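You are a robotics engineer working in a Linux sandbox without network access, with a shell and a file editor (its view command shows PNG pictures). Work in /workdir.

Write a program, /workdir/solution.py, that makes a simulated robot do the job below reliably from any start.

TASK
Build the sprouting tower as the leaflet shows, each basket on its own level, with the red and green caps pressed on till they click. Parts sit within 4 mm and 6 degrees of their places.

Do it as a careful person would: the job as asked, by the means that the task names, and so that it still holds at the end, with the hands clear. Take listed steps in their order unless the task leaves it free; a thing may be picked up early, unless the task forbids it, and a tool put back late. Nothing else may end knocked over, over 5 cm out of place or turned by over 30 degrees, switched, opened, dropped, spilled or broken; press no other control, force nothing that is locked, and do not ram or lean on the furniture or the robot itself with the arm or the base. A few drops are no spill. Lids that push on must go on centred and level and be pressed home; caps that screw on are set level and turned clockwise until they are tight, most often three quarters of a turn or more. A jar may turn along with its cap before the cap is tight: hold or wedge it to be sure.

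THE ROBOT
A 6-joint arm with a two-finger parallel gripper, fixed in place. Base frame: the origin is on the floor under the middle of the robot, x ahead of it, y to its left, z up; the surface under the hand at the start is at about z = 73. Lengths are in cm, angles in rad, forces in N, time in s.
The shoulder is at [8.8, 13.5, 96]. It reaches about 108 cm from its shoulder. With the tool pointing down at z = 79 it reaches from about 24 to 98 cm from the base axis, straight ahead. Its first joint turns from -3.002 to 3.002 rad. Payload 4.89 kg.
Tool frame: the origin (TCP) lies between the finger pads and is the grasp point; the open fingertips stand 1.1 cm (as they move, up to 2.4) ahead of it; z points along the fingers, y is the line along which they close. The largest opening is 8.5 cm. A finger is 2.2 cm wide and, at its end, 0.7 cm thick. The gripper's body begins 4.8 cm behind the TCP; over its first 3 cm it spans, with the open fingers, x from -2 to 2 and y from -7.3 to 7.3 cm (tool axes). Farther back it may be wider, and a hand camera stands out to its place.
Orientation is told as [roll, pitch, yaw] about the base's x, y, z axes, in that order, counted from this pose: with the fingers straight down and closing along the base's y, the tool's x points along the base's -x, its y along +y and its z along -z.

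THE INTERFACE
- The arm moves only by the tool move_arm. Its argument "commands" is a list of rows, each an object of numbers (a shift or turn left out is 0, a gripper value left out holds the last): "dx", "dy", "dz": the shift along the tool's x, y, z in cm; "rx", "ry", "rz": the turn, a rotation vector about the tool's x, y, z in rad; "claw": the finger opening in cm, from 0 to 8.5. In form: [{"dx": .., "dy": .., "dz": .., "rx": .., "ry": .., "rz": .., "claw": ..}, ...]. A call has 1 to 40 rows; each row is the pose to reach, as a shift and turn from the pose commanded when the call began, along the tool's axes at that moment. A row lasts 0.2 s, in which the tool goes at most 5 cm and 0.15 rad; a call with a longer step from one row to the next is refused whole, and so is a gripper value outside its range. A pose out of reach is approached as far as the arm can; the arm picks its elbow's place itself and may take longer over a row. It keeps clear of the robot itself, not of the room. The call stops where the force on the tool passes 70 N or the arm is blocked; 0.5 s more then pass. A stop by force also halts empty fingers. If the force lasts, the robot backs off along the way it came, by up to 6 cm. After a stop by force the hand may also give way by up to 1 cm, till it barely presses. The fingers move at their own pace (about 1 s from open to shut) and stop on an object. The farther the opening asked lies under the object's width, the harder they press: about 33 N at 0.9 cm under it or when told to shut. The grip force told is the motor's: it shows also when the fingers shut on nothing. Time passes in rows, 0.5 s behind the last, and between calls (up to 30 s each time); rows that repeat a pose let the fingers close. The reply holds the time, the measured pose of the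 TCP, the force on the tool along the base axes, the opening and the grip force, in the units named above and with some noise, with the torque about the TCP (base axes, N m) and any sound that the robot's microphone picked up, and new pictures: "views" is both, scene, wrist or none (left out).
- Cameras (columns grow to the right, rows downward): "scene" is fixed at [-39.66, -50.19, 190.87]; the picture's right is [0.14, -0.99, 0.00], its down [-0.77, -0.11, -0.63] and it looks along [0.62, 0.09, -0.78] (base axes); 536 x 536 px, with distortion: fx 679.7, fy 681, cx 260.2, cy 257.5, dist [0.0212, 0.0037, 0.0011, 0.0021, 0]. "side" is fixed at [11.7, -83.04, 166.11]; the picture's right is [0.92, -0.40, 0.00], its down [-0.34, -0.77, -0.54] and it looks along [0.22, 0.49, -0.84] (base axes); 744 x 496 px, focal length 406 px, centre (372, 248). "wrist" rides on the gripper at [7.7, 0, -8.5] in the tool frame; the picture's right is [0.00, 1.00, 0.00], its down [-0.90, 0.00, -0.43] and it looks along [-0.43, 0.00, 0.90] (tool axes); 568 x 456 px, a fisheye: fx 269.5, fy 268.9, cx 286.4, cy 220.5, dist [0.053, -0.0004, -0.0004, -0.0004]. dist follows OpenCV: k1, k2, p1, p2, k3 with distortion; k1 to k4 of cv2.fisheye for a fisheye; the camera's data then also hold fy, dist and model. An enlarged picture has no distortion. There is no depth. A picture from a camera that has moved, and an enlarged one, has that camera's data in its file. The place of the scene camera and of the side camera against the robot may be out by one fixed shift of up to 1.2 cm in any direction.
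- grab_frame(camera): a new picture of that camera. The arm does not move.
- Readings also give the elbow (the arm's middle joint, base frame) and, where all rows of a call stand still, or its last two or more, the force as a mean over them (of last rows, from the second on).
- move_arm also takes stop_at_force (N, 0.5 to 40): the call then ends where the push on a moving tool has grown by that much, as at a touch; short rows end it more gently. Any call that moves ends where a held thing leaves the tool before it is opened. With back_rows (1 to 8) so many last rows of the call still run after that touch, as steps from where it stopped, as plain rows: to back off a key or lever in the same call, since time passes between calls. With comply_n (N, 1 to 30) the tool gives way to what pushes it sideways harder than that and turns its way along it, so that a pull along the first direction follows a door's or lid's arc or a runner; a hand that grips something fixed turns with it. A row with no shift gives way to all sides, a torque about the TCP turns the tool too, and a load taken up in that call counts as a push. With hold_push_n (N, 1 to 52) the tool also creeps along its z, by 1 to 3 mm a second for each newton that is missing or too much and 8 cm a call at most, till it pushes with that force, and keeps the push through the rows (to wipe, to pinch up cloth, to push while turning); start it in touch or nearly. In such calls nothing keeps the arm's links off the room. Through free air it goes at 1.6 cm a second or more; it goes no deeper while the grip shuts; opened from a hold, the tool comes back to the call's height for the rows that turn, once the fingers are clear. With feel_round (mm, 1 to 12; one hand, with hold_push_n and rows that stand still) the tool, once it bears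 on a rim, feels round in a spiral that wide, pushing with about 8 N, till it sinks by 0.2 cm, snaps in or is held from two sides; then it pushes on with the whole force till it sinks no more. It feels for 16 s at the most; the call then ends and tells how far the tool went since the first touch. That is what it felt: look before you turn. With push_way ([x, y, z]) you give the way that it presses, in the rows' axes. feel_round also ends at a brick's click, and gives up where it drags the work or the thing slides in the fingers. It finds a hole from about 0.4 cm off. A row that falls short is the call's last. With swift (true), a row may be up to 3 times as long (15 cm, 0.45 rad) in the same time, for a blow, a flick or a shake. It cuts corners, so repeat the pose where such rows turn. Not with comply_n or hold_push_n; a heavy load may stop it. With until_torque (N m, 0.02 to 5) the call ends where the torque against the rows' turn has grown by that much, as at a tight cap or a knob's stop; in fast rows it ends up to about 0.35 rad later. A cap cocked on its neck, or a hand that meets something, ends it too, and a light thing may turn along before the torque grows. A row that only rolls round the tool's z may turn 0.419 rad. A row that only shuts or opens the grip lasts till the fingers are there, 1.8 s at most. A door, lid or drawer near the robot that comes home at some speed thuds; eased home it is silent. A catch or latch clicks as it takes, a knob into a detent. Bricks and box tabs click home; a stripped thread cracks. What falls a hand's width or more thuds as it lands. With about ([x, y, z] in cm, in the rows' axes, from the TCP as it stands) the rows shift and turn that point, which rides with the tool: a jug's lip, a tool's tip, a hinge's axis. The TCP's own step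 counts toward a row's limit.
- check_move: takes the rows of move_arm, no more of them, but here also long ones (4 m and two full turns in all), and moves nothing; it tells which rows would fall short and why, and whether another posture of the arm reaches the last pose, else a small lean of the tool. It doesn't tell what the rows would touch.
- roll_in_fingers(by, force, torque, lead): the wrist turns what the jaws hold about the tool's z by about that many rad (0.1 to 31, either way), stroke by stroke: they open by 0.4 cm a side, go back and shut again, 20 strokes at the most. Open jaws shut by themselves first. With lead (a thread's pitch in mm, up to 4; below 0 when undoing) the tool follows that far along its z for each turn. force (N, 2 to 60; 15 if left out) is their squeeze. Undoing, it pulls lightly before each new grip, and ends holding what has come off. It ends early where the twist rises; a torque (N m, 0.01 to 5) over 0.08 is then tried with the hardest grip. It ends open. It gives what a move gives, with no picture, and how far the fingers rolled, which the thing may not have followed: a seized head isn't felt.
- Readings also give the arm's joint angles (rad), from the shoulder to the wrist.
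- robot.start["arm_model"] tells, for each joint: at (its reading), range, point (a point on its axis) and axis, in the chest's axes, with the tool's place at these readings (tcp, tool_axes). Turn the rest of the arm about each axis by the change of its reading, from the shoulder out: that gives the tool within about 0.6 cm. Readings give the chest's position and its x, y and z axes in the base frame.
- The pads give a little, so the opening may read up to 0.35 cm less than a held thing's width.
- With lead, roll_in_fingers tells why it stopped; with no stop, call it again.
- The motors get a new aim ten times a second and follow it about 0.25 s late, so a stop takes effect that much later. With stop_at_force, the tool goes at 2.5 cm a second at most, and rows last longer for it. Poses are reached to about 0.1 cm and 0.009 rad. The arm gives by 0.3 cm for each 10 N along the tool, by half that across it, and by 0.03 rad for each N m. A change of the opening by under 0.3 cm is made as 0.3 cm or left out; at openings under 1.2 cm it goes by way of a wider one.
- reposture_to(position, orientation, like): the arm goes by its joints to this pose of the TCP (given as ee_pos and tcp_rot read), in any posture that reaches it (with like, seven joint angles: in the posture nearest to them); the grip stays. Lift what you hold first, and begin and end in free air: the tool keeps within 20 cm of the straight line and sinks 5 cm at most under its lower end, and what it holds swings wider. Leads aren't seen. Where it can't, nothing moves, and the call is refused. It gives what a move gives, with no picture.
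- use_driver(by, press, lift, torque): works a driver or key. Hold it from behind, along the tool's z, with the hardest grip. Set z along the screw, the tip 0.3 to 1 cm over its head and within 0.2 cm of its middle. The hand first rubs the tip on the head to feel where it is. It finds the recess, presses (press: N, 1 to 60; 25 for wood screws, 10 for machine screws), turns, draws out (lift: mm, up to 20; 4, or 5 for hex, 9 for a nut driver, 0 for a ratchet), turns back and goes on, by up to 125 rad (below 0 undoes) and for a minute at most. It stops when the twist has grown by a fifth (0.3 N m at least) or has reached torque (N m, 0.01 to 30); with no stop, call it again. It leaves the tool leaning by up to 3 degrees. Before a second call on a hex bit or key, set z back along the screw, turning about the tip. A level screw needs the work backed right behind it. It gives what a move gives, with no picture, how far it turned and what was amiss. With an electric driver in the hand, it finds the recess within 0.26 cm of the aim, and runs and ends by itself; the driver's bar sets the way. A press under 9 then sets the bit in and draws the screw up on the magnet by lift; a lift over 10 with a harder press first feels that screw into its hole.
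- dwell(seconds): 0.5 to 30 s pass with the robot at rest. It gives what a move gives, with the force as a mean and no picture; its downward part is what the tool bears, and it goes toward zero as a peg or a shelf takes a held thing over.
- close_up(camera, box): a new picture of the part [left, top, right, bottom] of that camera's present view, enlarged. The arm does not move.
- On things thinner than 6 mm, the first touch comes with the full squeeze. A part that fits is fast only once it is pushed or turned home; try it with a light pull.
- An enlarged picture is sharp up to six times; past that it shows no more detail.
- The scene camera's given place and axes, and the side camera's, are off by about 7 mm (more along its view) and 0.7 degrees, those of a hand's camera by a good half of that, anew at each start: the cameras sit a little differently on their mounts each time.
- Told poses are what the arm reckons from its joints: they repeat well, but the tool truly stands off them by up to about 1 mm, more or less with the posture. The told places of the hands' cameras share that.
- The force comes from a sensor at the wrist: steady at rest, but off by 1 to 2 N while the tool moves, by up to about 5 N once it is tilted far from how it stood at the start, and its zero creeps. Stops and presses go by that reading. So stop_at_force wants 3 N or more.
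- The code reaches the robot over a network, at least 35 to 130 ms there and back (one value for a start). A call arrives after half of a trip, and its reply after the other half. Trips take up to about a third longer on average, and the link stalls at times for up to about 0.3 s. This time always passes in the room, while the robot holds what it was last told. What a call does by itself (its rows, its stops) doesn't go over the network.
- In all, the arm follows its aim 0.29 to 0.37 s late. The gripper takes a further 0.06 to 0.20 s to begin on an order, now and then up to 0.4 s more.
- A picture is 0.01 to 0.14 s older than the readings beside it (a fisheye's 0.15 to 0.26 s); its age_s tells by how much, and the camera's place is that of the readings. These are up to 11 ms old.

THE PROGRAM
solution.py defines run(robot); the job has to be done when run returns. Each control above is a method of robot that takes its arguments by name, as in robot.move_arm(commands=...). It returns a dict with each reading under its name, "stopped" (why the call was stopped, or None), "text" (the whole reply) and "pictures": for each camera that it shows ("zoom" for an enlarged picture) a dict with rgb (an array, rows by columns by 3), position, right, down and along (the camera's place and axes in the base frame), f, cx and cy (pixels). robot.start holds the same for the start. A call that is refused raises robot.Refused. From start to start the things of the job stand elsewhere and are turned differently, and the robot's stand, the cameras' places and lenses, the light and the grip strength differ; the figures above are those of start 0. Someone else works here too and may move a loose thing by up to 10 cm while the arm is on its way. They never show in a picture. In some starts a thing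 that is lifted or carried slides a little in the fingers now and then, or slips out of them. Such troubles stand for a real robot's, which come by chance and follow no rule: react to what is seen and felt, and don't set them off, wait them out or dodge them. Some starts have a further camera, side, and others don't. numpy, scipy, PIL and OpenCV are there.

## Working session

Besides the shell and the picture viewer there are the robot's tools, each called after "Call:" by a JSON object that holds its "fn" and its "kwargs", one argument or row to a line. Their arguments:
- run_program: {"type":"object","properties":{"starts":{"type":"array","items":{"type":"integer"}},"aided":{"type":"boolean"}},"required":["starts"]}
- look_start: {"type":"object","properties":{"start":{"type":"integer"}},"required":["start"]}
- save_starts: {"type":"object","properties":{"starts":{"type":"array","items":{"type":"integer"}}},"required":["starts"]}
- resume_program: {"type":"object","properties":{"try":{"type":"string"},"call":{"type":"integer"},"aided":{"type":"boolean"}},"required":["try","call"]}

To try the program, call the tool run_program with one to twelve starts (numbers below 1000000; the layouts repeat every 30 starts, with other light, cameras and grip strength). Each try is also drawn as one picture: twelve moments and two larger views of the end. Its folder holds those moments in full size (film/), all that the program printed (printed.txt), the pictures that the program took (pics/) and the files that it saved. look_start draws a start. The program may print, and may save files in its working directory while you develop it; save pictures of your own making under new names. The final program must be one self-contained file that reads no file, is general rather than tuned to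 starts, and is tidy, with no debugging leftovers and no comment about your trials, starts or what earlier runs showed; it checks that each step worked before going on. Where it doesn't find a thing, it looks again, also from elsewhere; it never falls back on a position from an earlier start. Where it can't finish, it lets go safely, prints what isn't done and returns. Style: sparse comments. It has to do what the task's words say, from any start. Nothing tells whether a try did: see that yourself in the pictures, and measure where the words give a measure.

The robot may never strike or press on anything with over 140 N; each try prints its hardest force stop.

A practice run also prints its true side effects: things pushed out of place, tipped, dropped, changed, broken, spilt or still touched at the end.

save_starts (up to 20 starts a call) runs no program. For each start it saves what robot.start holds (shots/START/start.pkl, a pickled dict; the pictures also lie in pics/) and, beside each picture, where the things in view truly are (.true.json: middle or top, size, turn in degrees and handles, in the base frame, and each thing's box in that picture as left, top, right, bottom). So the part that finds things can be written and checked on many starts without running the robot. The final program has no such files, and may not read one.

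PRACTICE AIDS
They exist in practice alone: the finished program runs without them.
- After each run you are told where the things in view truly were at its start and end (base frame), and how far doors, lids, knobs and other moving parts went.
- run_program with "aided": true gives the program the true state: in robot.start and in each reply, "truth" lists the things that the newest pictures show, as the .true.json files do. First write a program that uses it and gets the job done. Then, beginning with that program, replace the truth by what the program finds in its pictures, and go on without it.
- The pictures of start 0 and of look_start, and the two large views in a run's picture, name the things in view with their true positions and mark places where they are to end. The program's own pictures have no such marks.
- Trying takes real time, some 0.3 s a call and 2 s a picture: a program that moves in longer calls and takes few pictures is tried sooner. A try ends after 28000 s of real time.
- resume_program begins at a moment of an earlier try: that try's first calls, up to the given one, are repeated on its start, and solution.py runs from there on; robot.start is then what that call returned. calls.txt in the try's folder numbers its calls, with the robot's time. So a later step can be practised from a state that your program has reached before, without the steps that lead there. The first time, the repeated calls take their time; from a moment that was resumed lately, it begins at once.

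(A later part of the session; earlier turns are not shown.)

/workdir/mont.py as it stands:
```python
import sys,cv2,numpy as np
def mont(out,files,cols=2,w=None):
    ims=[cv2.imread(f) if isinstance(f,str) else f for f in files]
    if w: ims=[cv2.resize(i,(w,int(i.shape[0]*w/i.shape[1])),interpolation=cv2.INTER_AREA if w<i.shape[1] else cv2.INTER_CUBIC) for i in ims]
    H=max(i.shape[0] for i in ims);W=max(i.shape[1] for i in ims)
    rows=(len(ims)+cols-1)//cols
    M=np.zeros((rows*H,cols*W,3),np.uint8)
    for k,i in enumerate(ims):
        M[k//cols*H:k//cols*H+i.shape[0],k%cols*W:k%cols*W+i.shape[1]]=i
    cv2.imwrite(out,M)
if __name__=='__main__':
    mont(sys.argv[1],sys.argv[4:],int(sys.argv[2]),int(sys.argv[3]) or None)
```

```bash
cd /workdir; cat src/c_vision.py
```

```text
# ---------------------------------------------------------------- vision

# Hue (degrees), its tolerance and the limits of saturation in the plane of log(red / green)
# and log(blue / green), then the least brightness.
COLOURS = {
    "white": (0, 999, -1, 0.18, 45),
    "grey": (0, 999, -1, 0.26, 30),
    "clear": (0, 999, -1, 0.33, 45),
    "clay": (-26, 17, 0.26, 0.95, 40),
    "red": (0, 16, 0.55, 9, 40),
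    "green": (-126, 24, 0.38, 9, 20),
    "purple": (58, 26, 0.32, 9, 20),
    "yellow": (-81, 16, 0.52, 9, 40),
    "blue": (135, 32, 0.12, 0.8, 15),
    "wood": (-52, 17, 0.24, 0.8, 30),
}
BINS = 8
STRIDE = 4
CLOSE = 16


def disc(radius):
    return cv2.getStructuringElement(cv2.MORPH_ELLIPSE, (2 * int(radius) + 1,) * 2)


class View:
    """A picture of the hand camera, with the hand's pose and opening at that time."""

    def __init__(self, picture, mount, hand, opening):
        u, _, vt = np.linalg.svd(np.column_stack([picture[k] for k in ("right", "down", "along")]))
        self.told = Pose(picture["position"], u @ vt)
        self.mount, self.hand, self.opening, self.load = mount, hand, opening, None
        self.focal = np.array([picture["f"], picture.get("fy", picture["f"])])
        self.centre = np.array([picture["cx"], picture["cy"]]) - 0.5
        self.fisheye = np.asarray(picture["dist"]) if picture.get("model") == "fisheye" else None
        self.image = cv2.GaussianBlur(picture["rgb"].astype(np.float32), (0, 0), 0.7)
        self.size = np.array(self.image.shape[1::-1])
        self.maps = {}

    @property
    def pose(self):
        return self.told @ self.mount

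    def bend(self, angle):
        return 1 + sum(k * angle ** (2 * i + 2) for i, k in enumerate(self.fisheye))

    def pixels(self, points):
        q = self.pose.local(points)
        if self.fisheye is None:
            flat = q[..., :2] / np.maximum(q[..., 2:], 0.01)
        else:
            r = np.hypot(q[..., :1], q[..., 1:2]) + 1e-9
            angle = np.minimum(np.arctan2(r, q[..., 2:]), 1.5)
            flat = q[..., :2] * (angle * self.bend(angle) / r)
        return flat * self.focal + self.centre

    def rays(self, pixels):
        flat = (pixels - self.centre) / self.focal
        if self.fisheye is None:
            return unit(np.concatenate([flat, np.ones_like(flat[..., :1])], -1)) @ self.pose.R.T
        angle = bent = np.linalg.norm(flat, axis=-1, keepdims=True)
        for _ in range(6):
            angle = bent / self.bend(angle)
        return np.concatenate([unit(flat) * np.sin(angle), np.cos(angle)], -1) @ self.pose.R.T

    def scale(self, point):
        """Pixels for each cm at that point."""
        return self.focal[0] / np.linalg.norm(point - self.pose.p)

    def read(self, layer, pixels, *front):
        u, v = np.moveaxis(np.clip(np.rint(pixels), 0, self.size - 1).astype(int), -1, 0)
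        return layer[(*front, v, u)]

    def sees(self, points, pixels):
        """Which points lie in the picture and not behind the hand or its load."""
        if "free" not in self.maps:
            grid = np.stack(np.meshgrid(*[np.arange(0, n, STRIDE) + STRIDE / 2 - 0.5 for n in self.size]), -1)
            rays = self.rays(grid)
            free = hand_depth(self.hand.local(self.pose.p), rays @ self.hand.R, self.opening)
            free[rays @ self.pose.axis < np.cos(1.02)] = 0
            if self.load:
                free[hides(self.load, self.pose.p + 40 * rays.reshape(-1, 3), self.pose.p).reshape(free.shape)] = 0
            free = cv2.erode(free.astype(np.float32), np.ones((3, 3)))
            free = np.kron(free, np.ones((STRIDE, STRIDE)))[:self.size[1], :self.size[0]]
            free[:4] = free[-4:] = free[:, :4] = free[:, -4:] = 0
            self.maps["free"] = free
        return np.linalg.norm(points - self.pose.p, axis=-1) < self.read(self.maps["free"], pixels)

    def colour(self, name):
        """How well each pixel has that colour, from 0 to 1."""
        if name not in self.maps:
            r, g, b = np.moveaxis(np.log(self.image + 6), -1, 0)
            hue, tolerance, palest, deepest, darkest = COLOURS[name]
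            depth = np.hypot(r - g, b - g)
            sideways = np.radians(tolerance) - np.abs(wrap(np.arctan2(b - g, r - g) - np.radians(hue)))
            inside = np.minimum.reduce([sideways * (depth + 0.1), depth - palest, deepest - depth])
            self.maps[name] = np.clip(0.5 + inside / 0.08, 0, 1) * (self.image.max(-1) > darkest)
        return self.maps[name]

    def edges(self, slack, close):
        """For each direction, how clear an edge across it lies within so many pixels.

        On a close part, smooth shading is steep enough to pass for an edge, and is taken out.
        """
        if (0, close) not in self.maps:
            gx, gy = (cv2.Sobel(self.image, -1, *d, scale=1 / 8) for d in ((1, 0), (0, 1)))
            xx, xy, yy = (cv2.GaussianBlur((a * b).sum(-1), (0, 0), 0.8) for a, b in ((gx, gx), (gx, gy), (gy, gy)))
            angles = np.arange(BINS, dtype=np.float32) * np.float32(np.pi / BINS)
            power = np.array([np.sqrt(np.abs(c * c * xx + 2 * c * s * xy + s * s * yy))
                              for c, s in zip(np.cos(angles), np.sin(angles))])
            floor = 1.4 * np.roll(power, BINS // 2, axis=0)
            if close:
                floor = np.maximum(floor, [cv2.GaussianBlur(layer, (0, 0), 4) for layer in power])
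            self.maps[0, close] = np.clip((power - floor - 0.7) / 4, 0, 1)
        if (slack, close) not in self.maps:
            self.maps[slack, close] = np.array([cv2.blur(cv2.dilate(layer, disc(slack)), (slack | 1,) * 2)
                                                for layer in self.maps[0, close]])
        return self.maps[slack, close]

    def nearest_edge(self, pixels, normals, span):
        """The offset along each normal to the likeliest edge, and that edge's contrast."""
        steps = np.arange(-span - 1, span + 1.01, 0.5)
        line = pixels[:, None] + steps[:, None] * normals[:, None]
        side = normals[:, None, ::-1] * (1.2, -1.2)
        profile = sum(cv2.remap(self.image, (line + k * side).astype(np.float32), None, cv2.INTER_LINEAR,
                                borderMode=cv2.BORDER_REPLICATE) for k in (-1, 0, 1)) / 3
        slope = np.linalg.norm(profile[:, 2:] - profile[:, :-2], axis=-1)
        before, here, after, steps = slope[:, :-2], slope[:, 1:-1], slope[:, 2:], steps[2:-2]
        merit = (here > before) * (here >= after) * np.sqrt(here) * np.exp(-(steps / span) ** 2)
        best = np.arange(len(merit)), merit.argmax(1)
        curve = np.minimum(before[best] - 2 * here[best] + after[best], -1e-6)
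        offset = steps[best[1]] + np.clip(0.25 * (before[best] - after[best]) / curve, -0.5, 0.5)
        return offset, here[best] * (merit[best] > 0)


def hand_depth(eye, rays, opening):
    """How far rays from the eye run before they meet the hand, all in the tool frame."""
    depth = np.full(rays.shape[:-1], 1e3)
    for low, high in finger_boxes(opening):
        a, b = (low - eye) / (rays + 1e-9), (high - eye) / (rays + 1e-9)
        enter, leave = np.minimum(a, b).max(-1), np.maximum(a, b).min(-1)
        depth = np.where((enter < leave) & (enter > 0), np.minimum(depth, enter), depth)
    return depth


def hides(part, points, eye):
    """Which points the part hides from the eye."""
    x, y, r0, z0, r1, z1 = part.kind.faces.T
    start = part.pose.local(points)
    dx, dy, dz = (part.pose.local(eye) - start).T[..., None]
    ox, oy, oz = start[:, :1] - x, start[:, 1:2] - y, start[:, 2:] - z0
    rise = z1 - z0
    flat = np.abs(rise) < 1e-6
    slope = (r1 - r0) / np.where(flat, 1, rise)
    with np.errstate(all="ignore"):
        t = -oz / dz
        r = np.hypot(ox + t * dx, oy + t * dy)
        hit = flat & (t > 0) & (t < 1) & ((r - r0) * (r - r1) < 0)
        r = r0 + slope * oz
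        a, b = dx * dx + dy * dy - (slope * dz) ** 2, ox * dx + oy * dy - r * slope * dz
        root = np.sqrt(b * b - a * (ox * ox + oy * oy - r * r))
        for t in ((-b - root) / a, (-b + root) / a):
            z = oz + t * dz
            hit |= ~flat & (t > 0) & (t < 1) & (z * (z - rise) < 0)
    return hit.any(1)


def in_line(part, other, eye):
    """Whether the two parts may overlap as seen from the eye."""
    rays = np.array([part.middle, other.middle]) - eye
    spans = np.arcsin(np.minimum(np.array([part.kind.extent, other.kind.extent]) / np.linalg.norm(rays, axis=1), 1))
    return np.prod(unit(rays), axis=0).sum() > np.cos(spans.sum())


def lathe_edges(profile, eye, step):
    """Rows (point, tangent, outward, is outline) on the edges of a turned profile seen from the eye."""
    run = np.diff(profile, axis=0)
    normal = unit(run[:, ::-1] * (1, -1))
    far, towards = max(np.hypot(*eye[:2]), 1e-6), bearing(eye)
    rows = []

    def add(r, z, angle, out, along, outline):
        c, s, one = np.cos(angle), np.sin(angle), np.ones_like(angle)
        tangent = (-s, c, 0 * c) if along is None else (along[0] * c, along[0] * s, along[1] * one)
        rows.append(np.column_stack([r * c, r * s, z * one, *tangent, out[0] * c, out[0] * s, out[1] * one,
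                                     outline * one]))

    for j, (r, z) in enumerate(profile[:-1]):
        if j and run[j - 1] @ normal[j] > 0.01:
            angle = np.linspace(0, 2 * np.pi, int(np.clip(2 * np.pi * r / step, 20, 90)), endpoint=False)
            a, b = ((far * np.cos(angle - towards) - r) * n[0] + (eye[2] - z) * n[1] > 0 for n in normal[j - 1:j + 1])
            keep = (a != b) | (a & b & (normal[j - 1] @ normal[j] < 0.2))
            add(r, z, angle[keep], unit(normal[j - 1] + normal[j]), None, (a != b)[keep])
        count = min(int(np.hypot(*run[j]) / step), 30)
        if normal[j, 0] > 0.3 and count:
            cosine = (r + run[j, 0] / run[j, 1] * (eye[2] - z)) / far
            s = (np.arange(count) + 0.5) / count
            for sign in (-1, 1) if abs(cosine) < 1 else ():
                add(r + s * run[j, 0], z + s * run[j, 1], np.full(count, towards + sign * np.arccos(cosine)),
                    normal[j], unit(run[j]), 1)
    return np.vstack(rows)


def visible_edges(part, view, others=(), spacing=4.0):
    """Points on the part's unhidden edges, their outward normals in the picture, and which are outline."""
    eye, step = part.pose.local(view.pose.p), spacing / view.scale(part.middle)
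    rows = np.vstack([lathe_edges(profile, eye - (x, y, 0), step) + np.r_[x, y, np.zeros(8)]
                      for x, y, profile in part.kind.lathes])
    points, tangent, outward = part.pose(rows[:, :3]), rows[:, 3:6] @ part.pose.R.T, rows[:, 6:9] @ part.pose.R.T
    keep = ~hides(part, points + 0.02 * outward, view.pose.p)
    for other in others:
        if other is not part and keep.any() and in_line(part, other, view.pose.p):
            keep[keep] = ~hides(other, (points + 0.02 * outward + 0.06 * unit(view.pose.p - points))[keep], view.pose.p)
    pixels = view.pixels(points)
    normals = unit(view.pixels(points + 0.01 * tangent) - pixels)[:, ::-1] * (1, -1)
    normals *= np.sign(((view.pixels(points + 0.01 * outward) - pixels) * normals).sum(1, keepdims=True) + 1e-12)
    return points[keep], normals[keep], rows[keep, 9] > 0


def evidence(part, view, others, spacing, slack, moved=lambda points: points):
    """Sums over the part's edges of how well the view bears them out, and of how much of them it sees.

    moved may turn the points into a stack of trials; the sums are then given for each trial.
    """
    points, normals, outline = visible_edges(part, view, others, spacing)
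    scale, weights = view.scale(part.middle), np.ones(len(points))
    bins = np.rint(np.arctan2(normals[:, 1], normals[:, 0]) * BINS / np.pi).astype(int) % BINS
    if part.kind.slender and scale > CLOSE:
        # Long sides look the same wherever the part slides along them, so the ends count for more.
        weights = np.sqrt(len(bins) / BINS / np.bincount(bins)[bins])
    else:
        points, normals, bins, weights = points[outline], normals[outline], bins[outline], weights[outline]
    points = moved(points)
    pixels = view.pixels(points)
    seen = view.sees(points, pixels) * weights
    colour = np.max([view.read(view.colour(part.kind.colour), pixels - depth * normals)
                     for depth in (1.8 + 0.6 * slack, 0.2 * scale)], axis=0)
    edge = view.read(view.edges(slack, bool(scale > CLOSE)), pixels, bins)
    return np.array([(edge * (0.35 + 0.65 * colour) * seen).sum(-1), seen.sum(-1)])


def support(group, views, others=()):
    """The share of the parts' edges that the views bear out, from 0 to 1."""
    good, seen = sum(evidence(part, view, [*group, *others], 4.0, 1 + int(view.scale(part.middle) / 50))
                     for part, view in itertools.product(group, views))
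    return good / (seen + 6)


def displace(group, twist, axes):
    """Shifts the parts, and turns them about the first one's middle, along the given axes."""
    R, middle = turn(axes @ twist[3:6]), group[0].middle
    for part in group:
        part.pose = Pose(middle + axes @ twist[:3] - R @ middle, R) @ part.pose


def displacement(part, home, axes):
    """The shift and turn along the axes that take a part from its home to where it is."""
    return np.r_[(part.middle - home.middle) @ axes, turn_of(part.pose.R @ home.pose.R.T) @ axes]


def rummage(group, views, spread, axes, others, rng):
    """Moves the parts as one to the best of many poses within the spread (three shifts, three turns)."""
    spread = np.array(spread, float)
    lever = np.r_[1, 1, 1, np.full(3, max(np.linalg.norm(part.skin - group[0].middle, axis=1).max() for part in group))]
    while (spread * lever).max() * max(view.scale(group[0].middle) for view in views) > 2.5:
        twists = rng.uniform(-1, 1, (min(100 * 2 ** np.count_nonzero(spread), 2000), 6)) * spread
        twists[0] = 0
        turns, middle = Rotation.from_rotvec(twists[:, 3:] @ axes.T).as_matrix(), group[0].middle
        shifts, sums = (middle + twists[:, :3] @ axes.T)[:, None], 0.0
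        for part, view in itertools.product(group, views):
            slack = int(np.clip(0.12 * (spread * lever).max() * view.scale(middle), 1, 9))
            sums = sums + evidence(part, view, [*group, *others], 6.0 + slack, slack,
                                   lambda points: (points - middle) @ turns.transpose(0, 2, 1) + shifts)
        good, seen = sums
        displace(group, twists[np.argmax(good / (seen + 0.5 * seen.max() + 15))], axes)
        spread *= 0.42


def fit(group, views, give, axes=np.eye(3), others=(), home=None, mount=None):
    """Draws the parts as one onto the edges in the views; give is how freely the first may leave its home.

    With a mount, that is fitted as well.
    """
    free_mount = np.repeat([0.5, 0.01], 3) if mount else np.full(6, 1e-6)
    stiffness = 1 / np.r_[np.maximum(give, 1e-6), free_mount, 0.3] ** 2
    total = np.r_[displacement(group[0], home or group[0], axes), np.zeros(7)]
    for span in (6, 4, 3, 2, 2):
        rows, misses, weights = [], [], []
        for part, view in itertools.product(group, views):
            points, normals, outline = visible_edges(part, view, [*group, *others])
            pixels = view.pixels(points)
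            seen = view.sees(points, pixels)
            if not seen.any():
                continue
            points, normals, outline, pixels = points[seen], normals[seen], outline[seen], pixels[seen]
            offset, contrast = view.nearest_edge(pixels, normals, span)
            pull = np.column_stack([((view.pixels(points + d) - pixels) * normals).sum(1) * 100 for d in np.eye(3) / 100])
            rows.append(np.column_stack([pull @ axes, np.cross(points - group[0].middle, pull) @ axes, -pull @ view.pose.R,
                                         -np.cross(points - view.pose.p, pull) @ view.pose.R, outline]))
            misses.append(offset - total[12] * outline)
            weights.append(np.clip((contrast - 2.5) / 12, 0, 1) * np.where(outline, 1, 0.4))
        if not rows:
            return
        rows, misses, weights = np.vstack(rows), np.concatenate(misses), np.concatenate(weights)
        step = np.zeros(13)
        for _ in range(4):
            weighted = rows.T * (weights / (1 + ((misses - rows @ step) * 3 / span) ** 2))
            step = np.linalg.solve(weighted @ rows + np.diag(stiffness), weighted @ misses - stiffness * total)
        total += step
        displace(group, step, axes)
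        if mount:
            mount.nudge(step[6:12])


def locate(group, views, spread, axes=np.eye(3), others=(), tries=2, give=None):
    """Fits the parts within the spread of where they are thought to be; returns their support."""
    rng, results, spread = np.random.default_rng(0), [], np.array(spread, float)
    for k in range(tries):
        trial = [part.copy() for part in group]
        if k > 1:
            displace(trial, rng.uniform(-0.7, 0.7, 6) * spread, axes)
        if k:
            rummage(trial, views, spread if k == 1 else spread / 2, axes, others, rng)
        fit(trial, views, spread / 2 if give is None else give, axes, others, group[0])
        score, strain = support(trial, views, others), displacement(trial[0], group[0], axes) / np.maximum(spread, 0.01)
        results.append((score - 0.03 * strain @ strain, score, trial))
    _, score, trial = max(results, key=lambda result: result[0])
    for part, found in zip(group, trial):
        part.pose = found.pose
    return score


def rests(kind, leans):
    """Poses of a part with those leans, its middle over the origin and its lowest point level with it."""
    poses, spins = [], np.arange(9) * 2 * np.pi / 9 / kind.folds if kind.folds else [0]
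    for lean in leans:
        count = 1 + int(2 * np.pi * kind.extent * np.sin(lean) / (0.8 if kind.slender else 1.6))
        for way, spin in itertools.product(np.arange(count) * 2 * np.pi / count, spins):
            part = Part(kind, Pose(R=turn(UP * way) @ turn([0, lean, 0]) @ turn(UP * (spin - way))))
            poses.append(part.pose.shifted(-np.r_[part.middle[:2], part.lowest[2]]))
    return poses


def fits(part, others):
    """Whether there is room for the part among the others."""
    if not others:
        return True
    centres = np.vstack([other.pose(other.kind.rings[:, :3]) for other in others])
    radii = np.concatenate([other.kind.rings[:, 3] for other in others])
    offset = part.pose(part.kind.rings[:, :3])[:, None] - centres
    own = part.kind.rings[:, 3:]
    near = np.hypot(offset[..., 0], offset[..., 1]) < np.maximum(0.7 * (own + radii), np.maximum(own, radii) - 0.1)
    return not (near & (np.abs(offset[..., 2]) < 0.8)).any()


def tinted(kind, views, middles):
    """At which of the points the views show the colour of that kind of part."""
    share, looks = 0.0, 0.01
    for view in views:
        pixels, size = view.pixels(middles), 1 + int(kind.radius * view.scale(middles.mean(0)))
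        seen = view.sees(middles, pixels)
        if (kind.colour, size) not in view.maps:
            view.maps[kind.colour, size] = cv2.blur(view.colour(kind.colour), (size, size))
        share, looks = share + view.read(view.maps[kind.colour, size], pixels) * seen, looks + seen
    return share / looks > 0.3


def hunt(kind, leans, views, spots, others, count=1, relief=None):
    """Likely parts of the kind on the spots, each with its support, the best first.

    With a relief, which tells the height of what is under any point, they may rest on other parts.
    """
    guesses = []
    for pose in rests(kind, leans):
        part, places = Part(kind, pose), spots
        if relief:
            under = part.skin[part.skin[:, 2] < part.middle[2] + 0.1] if pose.lean < 0.1 else part.skin[::2]
            places = np.column_stack([spots[:, :2], (relief(spots[:, None] + under) - under[:, 2]).max(1)])
        places = places[tinted(kind, views, places + part.middle)]
        tiles = np.unique(np.floor(places / 8), axis=0, return_inverse=True)[1].ravel()
        for here in (places[tiles == tile] for tile in np.unique(tiles)):
            part.pose, shifts = pose.shifted(here.mean(0)), (here - here.mean(0))[:, None]
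            good, seen = sum(evidence(part, view, (), 7.0, int(np.clip(0.3 * view.scale(part.middle), 2, 9)),
                                      lambda points: points + shifts) for view in views)
            scores = good / (seen + 25)
            guesses += [(scores[k], pose.shifted(here[k])) for k in np.argsort(-scores)[:40]]
    found, tried = [], []
    for _, pose in sorted(guesses, key=lambda guess: -guess[0])[:3000]:
        part = Part(kind, pose)
        if any(apart(part.middle, middle) < max(1.2, kind.radius / 2) for middle in tried) or not (relief or fits(part, others)):
            continue
        tried.append(part.middle)
        found.append((settle(part, views, others, abs(np.sin(2 * pose.lean)) > 0.1), part))
        if len(tried) > count + 3:
            break
    return sorted(found, key=lambda hit: -hit[0])


def settle(part, views, others, askew):
    """Fits a part that is at rest; only an askew one may lean and rise as well. Returns its support."""
    kind, lying = part.kind, np.sin(part.pose.lean) > 0.5
    spin, tilt = 0.4 if lying and kind in CAPS else 0.15 if lying or kind.folds else 0, 0.15 * askew
    spread = np.array([0.7, 0.7, 0.2 + 0.4 * askew, tilt * (not lying), tilt, spin])
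    give = spread / 2
    give[2] = 0.25 if askew and kind not in CAPS else 0.03
    return locate([part], views, spread, turn(UP * bearing(part.pose.axis)), others, 2 + 2 * askew, give)
```

```bash
cd /workdir; cat src/d_arm.py src/e_ground.py
```

```text
# ---------------------------------------------------------------- the arm

SHOULDER = np.array([6.0, 0.0, 96.0])
FULL_STRETCH, WRIST_SIDE, WRIST_LINK, TOOL_LENGTH = 81.7, 13.4, 10.0, 24.2
FIRST_JOINT_END = -1.8
ROW_KEYS = ("dx", "dy", "dz", "rx", "ry", "rz")


class Trouble(Exception):
    """A step went wrong."""


def posture(hand):
    """First joint, reach of the wrist, height of the TCP, and the wrist's pitch, roll and spin."""
    wrist = hand.p - TOOL_LENGTH * hand.axis - SHOULDER
    reach = np.sqrt(max(wrist[0] ** 2 + wrist[1] ** 2 - WRIST_SIDE ** 2, 1))
    first = bearing(wrist) - np.arctan2(WRIST_SIDE, reach)
    angles = Rotation.from_matrix(turn(-UP * first) @ hand.R @ DOWN).as_euler("YXZ")
    return np.array([first, reach, hand.p[2], *angles])


def hand_at(joints):
    plane = turn(UP * joints[0])
    R = plane @ Rotation.from_euler("YXZ", joints[3:]).as_matrix() @ DOWN
    x, y, _ = SHOULDER + plane @ (joints[1], WRIST_SIDE, 0) + TOOL_LENGTH * R[:, 2]
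    return Pose((x, y, joints[2]), R)


def wrist_points(hand):
    """The middles of the three wrist joints, from the hand inwards."""
    first, _, _, pitch, _, _ = posture(hand)
    third = hand.p - TOOL_LENGTH * hand.axis
    second = third - WRIST_LINK * (np.cos(pitch) * heading(first) - np.sin(pitch) * UP)
    return np.array([third, second, second - WRIST_SIDE * heading(first + np.pi / 2)])


def stretch(hand):
    return float(np.linalg.norm(wrist_points(hand)[2] - SHOULDER))


def body_balls(hand, opening):
    """Balls round the hand, the wrist and the end of the forearm, in the base frame."""
    balls = hand_balls(round(opening, 1))
    third, second, first = wrist_points(hand)
    forearm = unit(SHOULDER + UP * np.sqrt(max(FULL_STRETCH ** 2 - stretch(hand) ** 2, 0)) - first)
    links = [third - 2 * hand.axis, second, (second + third) / 2, (first + second) / 2, first,
             *[first + forearm * d for d in (7, 14, 21)]]
    return np.vstack([np.column_stack([hand(balls[:, :3]), balls[:, 3]]), np.column_stack([links, np.full(8, 6.2)])])


def between(a, b, share):
    return Pose(a.p + (b.p - a.p) * share, a.R @ turn(turn_of(a.R.T @ b.R) * share))


def spaced(path, step, ease=True):
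    """Poses along the path, one for each row and at most a step apart."""
    legs = [max(np.linalg.norm(b.p - a.p) / step, a.angle_to(b) / 0.11, 1e-6)
            for a, b in zip(path, path[1:])]
    ends = np.r_[0, np.cumsum(legs)]
    speeds = np.ones(int(np.ceil(ends[-1])))
    if ease and ends[-1] > 1:
        speeds = np.r_[0.35, 0.7, speeds[1:], 0.6, 0.25]
    marks = np.interp(np.cumsum(speeds) / speeds.sum() * ends[-1], ends, np.arange(len(path)))
    return [between(path[k], path[k + 1], mark - k) for mark in marks for k in [min(int(mark), len(path) - 2)]]


class Arm:
    """Keeps track of the commanded pose, which rows are counted from."""

    def __init__(self, robot):
        self.robot, self.mount, self.clicked = robot, Pose(), False
        self.note(robot.start)
        self.hand, self.adrift = self.measured, False
        self.first_view = self.view(robot.start["pictures"]["wrist"])
        self.eye = self.measured.inverse() @ self.first_view.told

    def note(self, reply):
        self.reply, self.width = reply, reply["width"]
        self.clicked |= bool(re.search(r"heard:.*(snap|click)", reply["text"]))
        self.measured = Pose(reply["ee_pos"], Rotation.from_euler("xyz", reply["tcp_rot"]).as_matrix() @ DOWN)

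    def rows(self, poses):
        rows, vector = [], np.zeros(3)
        for step in (self.hand.inverse() @ pose for pose in poses):
            short = turn_of(step.R)
            vector = min(short, short - 2 * np.pi * unit(short), key=lambda v: np.linalg.norm(v - vector))
            rows.append(dict(zip(ROW_KEYS, map(float, [*step.p, *vector]))))
        return rows

    def reaches(self, goal):
        """Whether the arm can come straight down to the goal."""
        a, b = posture(self.hand), posture(goal.raised(12))
        path = [hand_at(a + (b - a) * share).raised(4) for share in (0.25, 0.5, 0.75)]
        text = self.robot.check_move(commands=self.rows(path + [goal.raised(z) for z in (12, 6, 0)]))["text"]
        return not re.search(r"fall short: row (\d, )*[456]", text)

    def follow(self, poses, **options):
        """Runs through the poses; returns why it stopped early, or None."""
        while poses:
            swung = [self.hand.angle_to(pose) > 2.2 for pose in poses[:40]]
            count = swung.index(True) if any(swung) else 40
            self.note(self.robot.move_arm(commands=self.rows(poses[:count]), views="none", **options))
            self.hand, poses = poses[:count][-1], poses[count:]
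            if self.reply["stopped"] or "out of reach" in self.reply["text"] or np.linalg.norm(self.measured.p - self.hand.p) > 2:
                self.hand, self.adrift = self.measured, True
                return self.reply["stopped"] or "it fell short"
        return None

    def glide(self, *path, step=4.0):
        """Moves through free air and lets the hand settle."""
        reason = self.follow(spaced([self.hand, *path], step) + [path[-1]] * 2)
        if reason:
            raise Trouble(f"the arm stopped on its way: {reason}")
        astray = self.adrift or np.linalg.norm(self.measured.p - self.hand.p) > 0.15
        self.hand, self.adrift = between(self.hand, self.measured, 1.0 if astray else 0.4), False

    def feel(self, goal, force, slow):
        """Goes down to the goal, its last stretch slowly; tells whether a touch ended the move."""
        brake = goal.raised(min(slow, self.hand.p[2] - goal.p[2]))
        poses = spaced([self.hand, brake], 0.5, ease=False) + spaced([brake, goal], 0.15, ease=False)
        return bool(self.follow(poses, stop_at_force=force))

    def push(self, force, **options):
        """Pushes down from where the hand is with that force."""
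        self.follow([self.hand] * 8, hold_push_n=force, push_way=(-UP @ self.hand.R).tolist(), **options)
        self.hand, self.adrift = self.measured, True

    def grip(self, opening):
        self.note(self.robot.move_arm(commands=[{"claw": float(np.clip(opening, 0, 8.5))}] * 2, views="none"))

    def view(self, picture):
        return View(picture, self.mount, self.measured, self.width)

    def look(self):
        return self.view(self.robot.grab_frame(camera="wrist")["pictures"]["wrist"])

    def zoom(self, points):
        """A picture that takes in the points, enlarged where that is of use."""
        lens = copy.copy(self.first_view)
        lens.told = self.measured @ self.eye
        pixels = np.clip(lens.pixels(points), 20, lens.size - 20)
        side = int(max(np.ptp(pixels, axis=0).max() * 1.05 + 30, min(9 * lens.scale(points.mean(0)), 200)))
        if side > 280:
            return self.look()
        left, top = np.clip((pixels.min(0) + pixels.max(0) - side) // 2, 0, lens.size - side)
        box = [int(left), int(top), int(left + side), int(top + side)]
        return self.view(self.robot.close_up(camera="wrist", box=box)["pictures"]["zoom"])


# ---------------------------------------------------------------- the table

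def patch(centre, reach, step):
    """A square grid of points on the table round the centre."""
    line = np.arange(-reach, reach + step / 2, step)
    return np.stack(np.broadcast_arrays(centre[0] + line, centre[1] + line[:, None], TABLE), -1)


class Ground:
    """The trays, the bare table and whatever else stands on it, such as the leaflet."""
    STEP, REACH = 0.3, 69.0

    def __init__(self, views, base):
        self.cells = patch(base.pose.p, self.REACH, self.STEP)
        wood = blue = np.zeros(self.cells.shape[:2], np.float32)
        for view in views:
            pixels = view.pixels(self.cells + 0.6 * UP)
            seen = view.sees(self.cells, pixels)
            wood, blue = (np.maximum(layer, view.read(view.colour(name), pixels) * seen)
                          for layer, name in ((wood, "wood"), (blue, "blue")))
        self.trays = self.find_trays(np.float32(blue - 1.5 * wood + 0.2))
        top = (wood > 0.5) | (self.inset(self.cells) > -1) | (np.linalg.norm(self.cells - base.pose.p, axis=-1) < 13)
        top = cv2.morphologyEx(cv2.medianBlur(np.uint8(top), 9), cv2.MORPH_OPEN, disc(8))
        labels = cv2.connectedComponents(cv2.morphologyEx(top, cv2.MORPH_CLOSE, disc(8)))[1]
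        self.top = labels == labels[len(labels) // 2, len(labels) // 2]
        self.columns = np.vstack([self.rims(), self.walls()])

    def find_trays(self, evidence):
        half, hits = len(evidence) // 2, []
        box = tuple(int(n) | 1 for n in TRAY_SIZE / self.STEP)
        for degrees in np.arange(0, 180, 0.75):
            warp = cv2.getRotationMatrix2D((half, half), degrees, 1)
            cover = cv2.blur(cv2.warpAffine(evidence, warp, evidence.shape), box, borderType=cv2.BORDER_CONSTANT)
            for _ in range(2):
                _, score, _, peak = cv2.minMaxLoc(cover)
                cv2.circle(cover, peak, min(box), -9, -1)
                centre = upright(*self.cells[half, half], np.radians(degrees))
                hits.append((score, centre @ Pose(self.STEP * np.array([peak[0] - half, peak[1] - half, 0]))))
        trays = []
        for score, tray in sorted(hits, key=lambda hit: -hit[0]):
            if score > 0.5 and all(apart(tray.p, other.p) > TRAY_SIZE.min() for other in trays):
                trays.append(tray)
        return trays

    def inset(self, points):
        """How far the points lie inside a tray's outline."""
        depths = [(TRAY_SIZE / 2 - np.abs(tray.local(points)[..., :2])).min(-1) for tray in self.trays]
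        return np.max(depths + [np.full(np.shape(points)[:-1], -99.0)], axis=0)

    def height(self, points):
        return np.where(self.inset(points) > 0, TRAY_FLOOR, TABLE)

    def cell(self, points):
        """Rows and columns of the cells under the points."""
        index = np.clip(np.rint((points - self.cells[0, 0]) / self.STEP).astype(int), 0, len(self.cells) - 1)
        return index[..., 1], index[..., 0]

    def on_table(self, points):
        return self.top[self.cell(points)]

    def relief(self, parts):
        """A function that tells the height of the ground, or of the parts on it, under points."""
        tops, columns = np.float32(self.height(self.cells)), np.vstack([self.rims()] + [part.columns() for part in parts])
        for column in columns[columns[:, 2].argsort()]:
            (v, u), (outer, inner) = self.cell(column[:3]), column[3:] / self.STEP
            cv2.circle(tops, (int(u), int(v)), round((outer + inner) / 2), column[2], max(int(outer - inner), 1))
        return lambda points: tops[self.cell(points)]

    def spots(self, centre, reach, step=0.5):
        """Points on the table and the trays within that reach of the centre."""
        points = patch(centre, reach, step).reshape(-1, 3)
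        points[:, 2] = self.height(points)
        return points[self.on_table(points) & (np.hypot(*(points - centre).T[:2]) <= reach)]

    def rims(self):
        cells = self.cells.reshape(-1, 3)
        cells = cells[np.abs(self.inset(cells) - 0.4) < self.STEP / 2]
        return np.column_stack([cells[:, :2], np.tile([TRAY_RIM, 0.4, 0], (len(cells), 1))])

    def walls(self):
        """Whatever is not table and lies behind some table counts as an obstacle as tall as the leaflet."""
        depth = cv2.distanceTransform(np.uint8(~self.top), cv2.DIST_L2, 5)[::6, ::6] * self.STEP
        cells, depth = (layer[(depth > 0.6) & (depth < 8)] for layer in (self.cells[::6, ::6], depth))
        inwards = unit((SHOULDER - cells) * (1, 1, 0))
        behind = np.mean([self.on_table(cells + d * inwards) for d in range(9, 40, 3)], axis=0) > 0.5
        tops = np.minimum(TABLE + 3 + 4 * depth, LEAFLET_TOP)
        return np.column_stack([cells[:, :2], tops, np.tile([1.1, 0], (len(cells), 1))])[behind]


def specks(points):
    """The points as balls of no size."""
    return np.pad(points, ((0, 0), (0, 1)))


def gaps(balls, columns):
    """How far each ball's middle lies beside and above each column that is near."""
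    low, high = balls[:, :2].min(0) - 12 - columns[:, 3:4], balls[:, :2].max(0) + 12 + columns[:, 3:4]
    x, y, top, outer, inner = columns[((columns[:, :2] > low) & (columns[:, :2] < high)).all(1)].T
    far = np.hypot(balls[:, :1] - x, balls[:, 1:2] - y)
    return np.maximum(far - outer, inner - far), balls[:, 2:3] - top


def clearance(balls, columns):
    beside, above = gaps(balls, columns)
    distance = np.where((beside > 0) & (above > 0), np.hypot(beside, above), np.maximum(beside, above))
    return float((distance - balls[:, 3:]).min(initial=9.0))


def headroom(balls, columns, aside, over):
    """How far the balls must rise to be so much over every column that they pass so near."""
    beside, above = gaps(balls, columns)
    return float(np.where(beside - balls[:, 3:] < aside, balls[:, 3:] + over - above, 0).max(initial=0.0))
```

```bash
cd /workdir; cat src/f_bench.py; cat lib.py ed.py
```

```text
# ---------------------------------------------------------------- knowing the bench

def base_with_pins(pose):
    return [Part(BASE, pose)] + [Part(PIN, pose @ Pose(corner + UP * BASE_TOP)) for corner in CORNERS]


def lid(centre, top, inner=0.0):
    """A column that stands for everything not yet known beyond a distance from the centre."""
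    return np.array([[centre[0], centre[1], top, 300.0, inner]])


class Bench:
    """Where everything is, and how the hand gets about among it."""

    def __init__(self, robot):
        self.arm = Arm(robot)
        self.loose, self.tower, self.lost, self.pins = [], [], [], []
        self.held = self.ground = self.lost_at = None
        self.scenery = lid(SHOULDER, LEAFLET_TOP)

    @property
    def parts(self):
        return self.loose + self.tower

    def columns(self, skip=None):
        return np.vstack([self.scenery] + [part.columns() for part in self.parts + self.pins if part is not skip])

    def in_hand(self):
        """The held part, in the base frame."""
        return Part(self.held.kind, self.arm.measured @ self.held.pose)

    def balls(self, hand):
        balls = body_balls(hand, self.arm.width)
        if self.held:
            balls = np.vstack([balls, specks(hand(self.held.skin))])
        return balls

    def travel(self, goal):
        """Goes to the goal over everything in the way, rising and sinking straight at the ends."""
        a, b = posture(self.arm.hand), posture(goal)
        count = 2 + int(max(apart(self.arm.hand.p, goal.p) / 2.5, np.abs(b - a)[3:].max() / 0.12))
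        poses, columns = [hand_at(joints) for joints in np.linspace(a, b, count)], self.columns()
        if not self.held:
            columns = np.vstack([columns] + [(*part.middle[:2], part.skin[:, 2].max(), 9, 0) for part in self.loose])
        if self.lost:
            columns = np.vstack([columns, lid(SHOULDER, TALLEST_PART)])
        least = np.array([pose.p[2] + headroom(self.balls(pose), columns, 3.0, 2.5) for pose in poses])
        heights = least.copy()
        for i, j in itertools.combinations(range(count), 2):
            heights[i:j + 1] = np.maximum(heights[i:j + 1], np.linspace(least[i], least[j], j - i + 1))
        self.arm.glide(*[pose.raised(height - pose.p[2]) for pose, height in zip(poses, heights)], goal,
                       step=3.0 if self.held else 4.0)

    def hover(self, point, height, spin=0.0):
        """Holds the camera at that height over the point, or as near to that as room and reach allow."""
        axes = hand_axes(bearing(point - SHOULDER) + spin)
        hand = Pose((point[0], point[1], height) - axes @ self.arm.eye.p, axes)
        for _ in range(40):
            hand = hand.raised(headroom(self.balls(hand), self.columns(), 2.0, 2.0))
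            outward, first_joint = unit((hand.p - SHOULDER) * (1, 1, 0)), posture(hand)[0]
            shift = (outward * ((posture(hand)[1] < 32) * 1.0 - (stretch(hand.raised(3)) > 78))
                     + np.cross(UP, outward) * (first_joint < FIRST_JOINT_END))
            if not shift.any():
                break
            hand = hand.shifted(1.5 * shift)
        self.travel(hand)

    def peer(self, part, height):
        """A close picture of the part from nearly straight above."""
        self.hover(part.middle - 0.12 * height * unit((part.middle - SHOULDER) * (1, 1, 0)), part.middle[2] + height)
        return self.arm.zoom(part.skin)

    def look_down(self, point, height, spin=0.0):
        self.hover(point, height, spin)
        view = self.arm.look()
        view.load = self.held and self.in_hand()
        return view

    def find_base(self):
        view, outward = self.arm.first_view, bearing(self.arm.hand.p - SHOULDER)
        for angle in [*sorted(np.arange(-1.8, 1.0, 0.55), key=lambda angle: abs(angle + 0.4)), outward]:
            hits = hunt(BASE, [0], [view], patch(view.pose.p, 60, 0.8).reshape(-1, 3), [])
            if hits and hits[0][0] > 0.55:
                return hits[0][1]
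            view = self.look_down(SHOULDER + 48 * heading(angle), TABLE + 41)
        raise Trouble("the base is nowhere to be seen")

    def calibrate(self, base, views):
        """Finds how the camera sits on the hand, and the base with its pins, from views of the base."""
        sightings = []
        for view in views:
            trial = base.copy()
            if locate([trial], [view], [1.8, 1.8, 1.0, 0, 0, 0]) > 0.7:
                sightings.append((view.told, view.pose.local(trial.pose.p)))

        def misses(x):
            mount = self.arm.mount @ Pose(x[:3], turn(x[3:6]))
            return np.r_[np.ravel([(told @ mount)(point) - (*x[6:], TABLE) for told, point in sightings]) / 0.05,
                         x[:3] / 0.5, x[3:6] / 0.008]

        if len(sightings) < 4:
            raise Trouble("the base was not seen clearly")
        x = least_squares(misses, np.r_[np.zeros(6), base.pose.p[:2]], loss="soft_l1").x
        self.arm.mount.nudge(x[:6])
        trials = [base_with_pins(upright(*x[6:], TABLE, yaw)) for yaw in np.arange(0, 2 * np.pi / 3, 0.02)]
        self.tower = max(trials, key=lambda group: support(group[1:], views[-2:]))
        fit(self.tower, views, [0.3, 0.3, 0, 0, 0, 0.05], mount=self.arm.mount)
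        if support(self.tower, views) < 0.65:
            raise Trouble("the views of the base do not agree")

    def survey(self):
        self.scenery, self.loose, self.tower, self.lost = lid(SHOULDER, LEAFLET_TOP), [], [], []
        base = self.find_base()
        azimuth, far = bearing(base.pose.p - SHOULDER), apart(base.pose.p, SHOULDER)
        views = [self.look_down(SHOULDER + (far - 2) * heading(azimuth + angle), TABLE + 41) for angle in (0.42, -0.42, 0)]
        hits = hunt(BASE, [0], views[-1:], patch(base.pose.p, 14, 0.6).reshape(-1, 3), [])
        if not hits:
            raise Trouble("the base was not found again")
        base, close = hits[0][1], []
        self.scenery = np.vstack([lid(base.pose.p, LEAFLET_TOP, 19), lid(base.pose.p, TALLEST_PART)])
        for spin, height, ahead, aside in ((0, 28, 9, 0), (1.5, 24, 3, -3), (-1.5, 24, 3, -3)):
            shift = turn(UP * (azimuth + spin)) @ (ahead, aside * np.sign(spin), 0)
            self.hover(base.pose.p - shift, TABLE + height, spin)
            close.append(self.arm.zoom(base.skin))
        self.calibrate(base, views + close)
        base = self.tower[0]
        self.ground = Ground(views, base)
        self.scenery = np.vstack([self.ground.columns, lid(base.pose.p, TALLEST_PART)])
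        for tray in self.ground.trays:
            outward = turn(UP * bearing(tray.p - SHOULDER))
            views += [self.look_down(tray.p + outward @ (-7, aside, 0), TABLE + 31) for aside in (-8, 8)]
        self.ground = Ground(views, base)
        self.scenery = self.ground.columns
        self.lost = [kind for kind, count in KIT.items() for _ in range(count)]
        spots = self.ground.spots(base.pose.p, self.ground.REACH)
        spots = spots[self.ground.inset(spots) > -12]
        for least, believed in ((0.8, lambda part: True), (0.4, self.confirms)):
            hits = [hit for kind in dict.fromkeys(self.lost)
                    for hit in hunt(kind, [LYING * (kind in CAPS)], views, spots, self.parts, self.lost.count(kind))]
            self.take_in(hits, least, believed)
        for kind in dict.fromkeys(self.lost):
            self.search(kind)
        self.pins = [Part(PIN, part.pose) for part in self.loose if part.kind in POSTS and part.pose.lean < 0.1]

    def take_in(self, hits, least, believed):
        """Notes hits as lost parts that are found, the clearest first."""
        found = []
        for score, part in sorted(hits, key=lambda hit: -hit[0] - 0.01 * hit[1].kind.extent):
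            if score > least and part.kind in self.lost and fits(part, found) and believed(part):
                self.lost.remove(part.kind)
                self.loose.append(part)
                found.append(part)

    def confirms(self, part):
        return self.study(part, [self.peer(part, 21)]) > 0.62

    def study(self, part, views):
        """Fits a loose part to close views, a cap both ways round; returns its support."""
        others, best = [other for other in self.parts if other is not part], part.copy()
        score = settle(best, views, others, False)
        if part.kind in CAPS:
            trial = Part(part.kind, part.pose @ Pose(UP * part.kind.height, DOWN))
            rival = settle(trial, views, others, False)
            if rival > score + 0.1 * abs(trial.pose.axis[2]):
                best, score = trial, rival
        if score < 0.85:
            trial = best.copy()
            rival = settle(trial, views, others, True)
            if rival > score + 0.06:
                best, score = trial, rival
        sunk = self.ground.relief(others)(best.lowest) - best.lowest[2]
        ray = best.middle - views[-1].pose.p
        part.pose = best.pose.shifted(ray * sunk / ray[2] * (abs(sunk) < 0.6))
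        return score

    def refresh(self):
        """Checks that the loose parts in view are where they were, and follows those that are not."""
        view = self.arm.look()
        for part in list(self.loose):
            if view.sees(part.skin, view.pixels(part.skin)).mean() < 0.8 or view.scale(part.middle) < 6:
                continue
            others = [other for other in self.parts if other is not part]
            if locate([part.copy()], [view], [0.4, 0.4, 0, 0, 0, 0], others=others) < 0.4:
                for score, hit in hunt(part.kind, [part.pose.lean], [view], self.ground.spots(part.middle, 12), others)[:1]:
                    if score > 0.7 and fits(hit, others):
                        part.pose = hit.pose

    def lose(self, part):
        self.lost.append(part.kind)
        self.lost_at = part.middle

    def two_views(self, centre):
        outward = turn(UP * bearing(centre - SHOULDER))
        return [self.look_down(centre + outward @ (-6, aside, 0), TABLE + 31) for aside in (-7, 7)]

    def search(self, wanted):
        """Looks for parts that have gone astray, first where one went and then all over the bench."""
        places = [(place.p, 30) for place in [*self.ground.trays, self.tower[0].pose]]
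        places += [(place + 24 * heading(angle), 22) for place, _ in places for angle in np.arange(4) * np.pi / 2 + 0.8]
        for centre, reach in places if self.lost_at is None else [(self.lost_at, 20)] + places:
            if wanted not in self.lost or not self.ground.on_table(centre) or not 25 < apart(centre, SHOULDER) < 110:
                continue
            views, spots = self.two_views(centre), self.ground.spots(centre, reach)
            relief = self.ground.relief(self.parts + self.pins)
            for odd in (False, True):
                hits = [hit for kind in dict.fromkeys(self.lost)
                        for hit in hunt(kind, kind.leans(odd), views, spots, self.parts, self.lost.count(kind), relief)]
                self.take_in(hits, 0.5, self.confirms)

    def find_tower(self):
        """Finds the tower again when it is not where it was."""
        base = self.tower[0]
        views = self.two_views(base.pose.p)
        trials = [[part.copy() for part in self.tower]]
        if locate(trials[0], views, [1.0, 1.0, 0, 0, 0, 0.15]) < 0.6:
            for _, hit in hunt(BASE, [0], views, patch(base.pose.p, 14, 0.6).reshape(-1, 3), [])[:1]:
                for yaw in np.arange(-1.04, 1.05, 0.025):
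                    moved = upright(*hit.pose.p[:2], TABLE, base.pose.yaw + yaw) @ base.pose.inverse()
                    trials.append([Part(part.kind, moved @ part.pose) for part in self.tower])
        best = max(trials, key=lambda group: support(group, views))
        fit(best, views, [0.3, 0.3, 0, 0, 0, 0.05])
        if support(best, views) < 0.5:
            raise Trouble("the tower is not seen")
        self.tower = best


import glob,pickle,time,sys
for f in sorted(glob.glob('/workdir/src/[a-y]_*.py')): exec(compile(open(f).read(),f,'exec'))
from mont import mont
np.set_printoptions(precision=2,suppress=True,linewidth=200)
NAMES={'sprouting tower base':BASE,'sprouting dish':DISH,'long post':LONG_POST,'short post':SHORT_POST,'wheatgrass basket':GREEN_BASKET,'red cabbage basket':PURPLE_BASKET,'wheat grain basket':YELLOW_BASKET,'clear dome':DOME,'siphon cap':RED_CAP,'post cap':GREEN_CAP}
def truth_parts(truth):
    out=[]
    for t in truth:
        k=NAMES.get(t['name']); 
        if k is None: continue
        c=np.array(t['centre']); yaw=np.radians(t['yaw']+90)
        if t['tilt']>45:
            R=turn(UP*yaw)@turn([0,np.pi/2,0]); out.append(Part(k,Pose(c-R[:,2]*k.height/2,R)))
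        else:
            if k is DISH: c=c-1.4*heading(yaw)
            out.append(Part(k,upright(c[0],c[1],c[2]-k.height/2 if k is not BASE else 73,yaw)))
    return out
def load(s,run='005'):
    S=pickle.load(open(f'/workdir/runs/{run}_start{s}/shots.pkl','rb')); M=Pose()
    T={(t['name'],tuple(t['centre'])):t for x in S for t in x.get('truth') or []}
    return [View(x['pic'],M,Pose(x['p'],x['R']),x['w']) for x in S],truth_parts(T.values()),M
STARTS=[0,1,3,4,7,10,13,16,17,18,2,12]
def draw(view,parts,k=1,others=None,col=(0,255,0)):
    im=cv2.resize((255*(np.clip(view.image[...,::-1],0,255)/255)**.7).astype(np.uint8),None,fx=k,fy=k,interpolation=cv2.INTER_CUBIC)
    for p in parts:
        pts,n,o=visible_edges(p,view,parts if others is None else others)[:3]; px=view.pixels(pts); s=view.sees(pts,px)
        for (u,v),oo in zip(px[s],o[s]): cv2.circle(im,(int((u+.5)*k),int((v+.5)*k)),1 if k>1 else 0,(0,0,255) if oo else (255,128,0),-1 if k>1 else 1)
    return im

import json
from PIL import Image
def runviews(run):
    out={}
    with open(f'/workdir/runs/{run}/views.pkl','rb') as f:
        while True:
            try: r=pickle.load(f)
            except EOFError: break
            out[r[0]]=r
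    return out
def runview(run,call,V={}):
    if run not in V: V[run]=runviews(run)
    _,p,R,w,mp,mR=V[run][call]
    fs=sorted(glob.glob(f'/workdir/runs/{run}/pics/*_[zw]*.png'),key=lambda f:int(f.split('/')[-1].split('_')[0]))
    f=fs[len(fs)-len(V[run])+sorted(V[run]).index(call)]
    j=json.load(open(f[:-4]+'.json')); j['rgb']=np.array(Image.open(f).convert('RGB'))
    return View(j,Pose(mp,mR),Pose(p,R),w)

def take_stock(wanted,views,spots,others):
    b=Bench.__new__(Bench); b.lost=list(wanted); b.loose=[]; b.tower=list(others)
    for least in (.8,.4): b.take_in([h for k in dict.fromkeys(b.lost) for h in hunt(k,[LYING*(k in CAPS)],views,spots,b.parts,b.lost.count(k))],least,lambda p:True)
    return b.loose
G,P,V,A,E,B,H,T,Z=['/workdir/src/'+n+'.py' for n in('a_geom','b_parts','c_vision','d_arm','e_ground','f_bench','g_hands','h_task','z_dev')]
def sub(f,a,b,n=1):
    s=open(f).read(); assert s.count(a)>=1,(f,a); open(f,'w').write(s.replace(a,b) if n==0 else s.replace(a,b,n))
def between(f,a,b,new):
    s=open(f).read(); i=s.index(a); j=s.index(b,i) if b else len(s); open(f,'w').write(s[:i]+new+s[j:])
```

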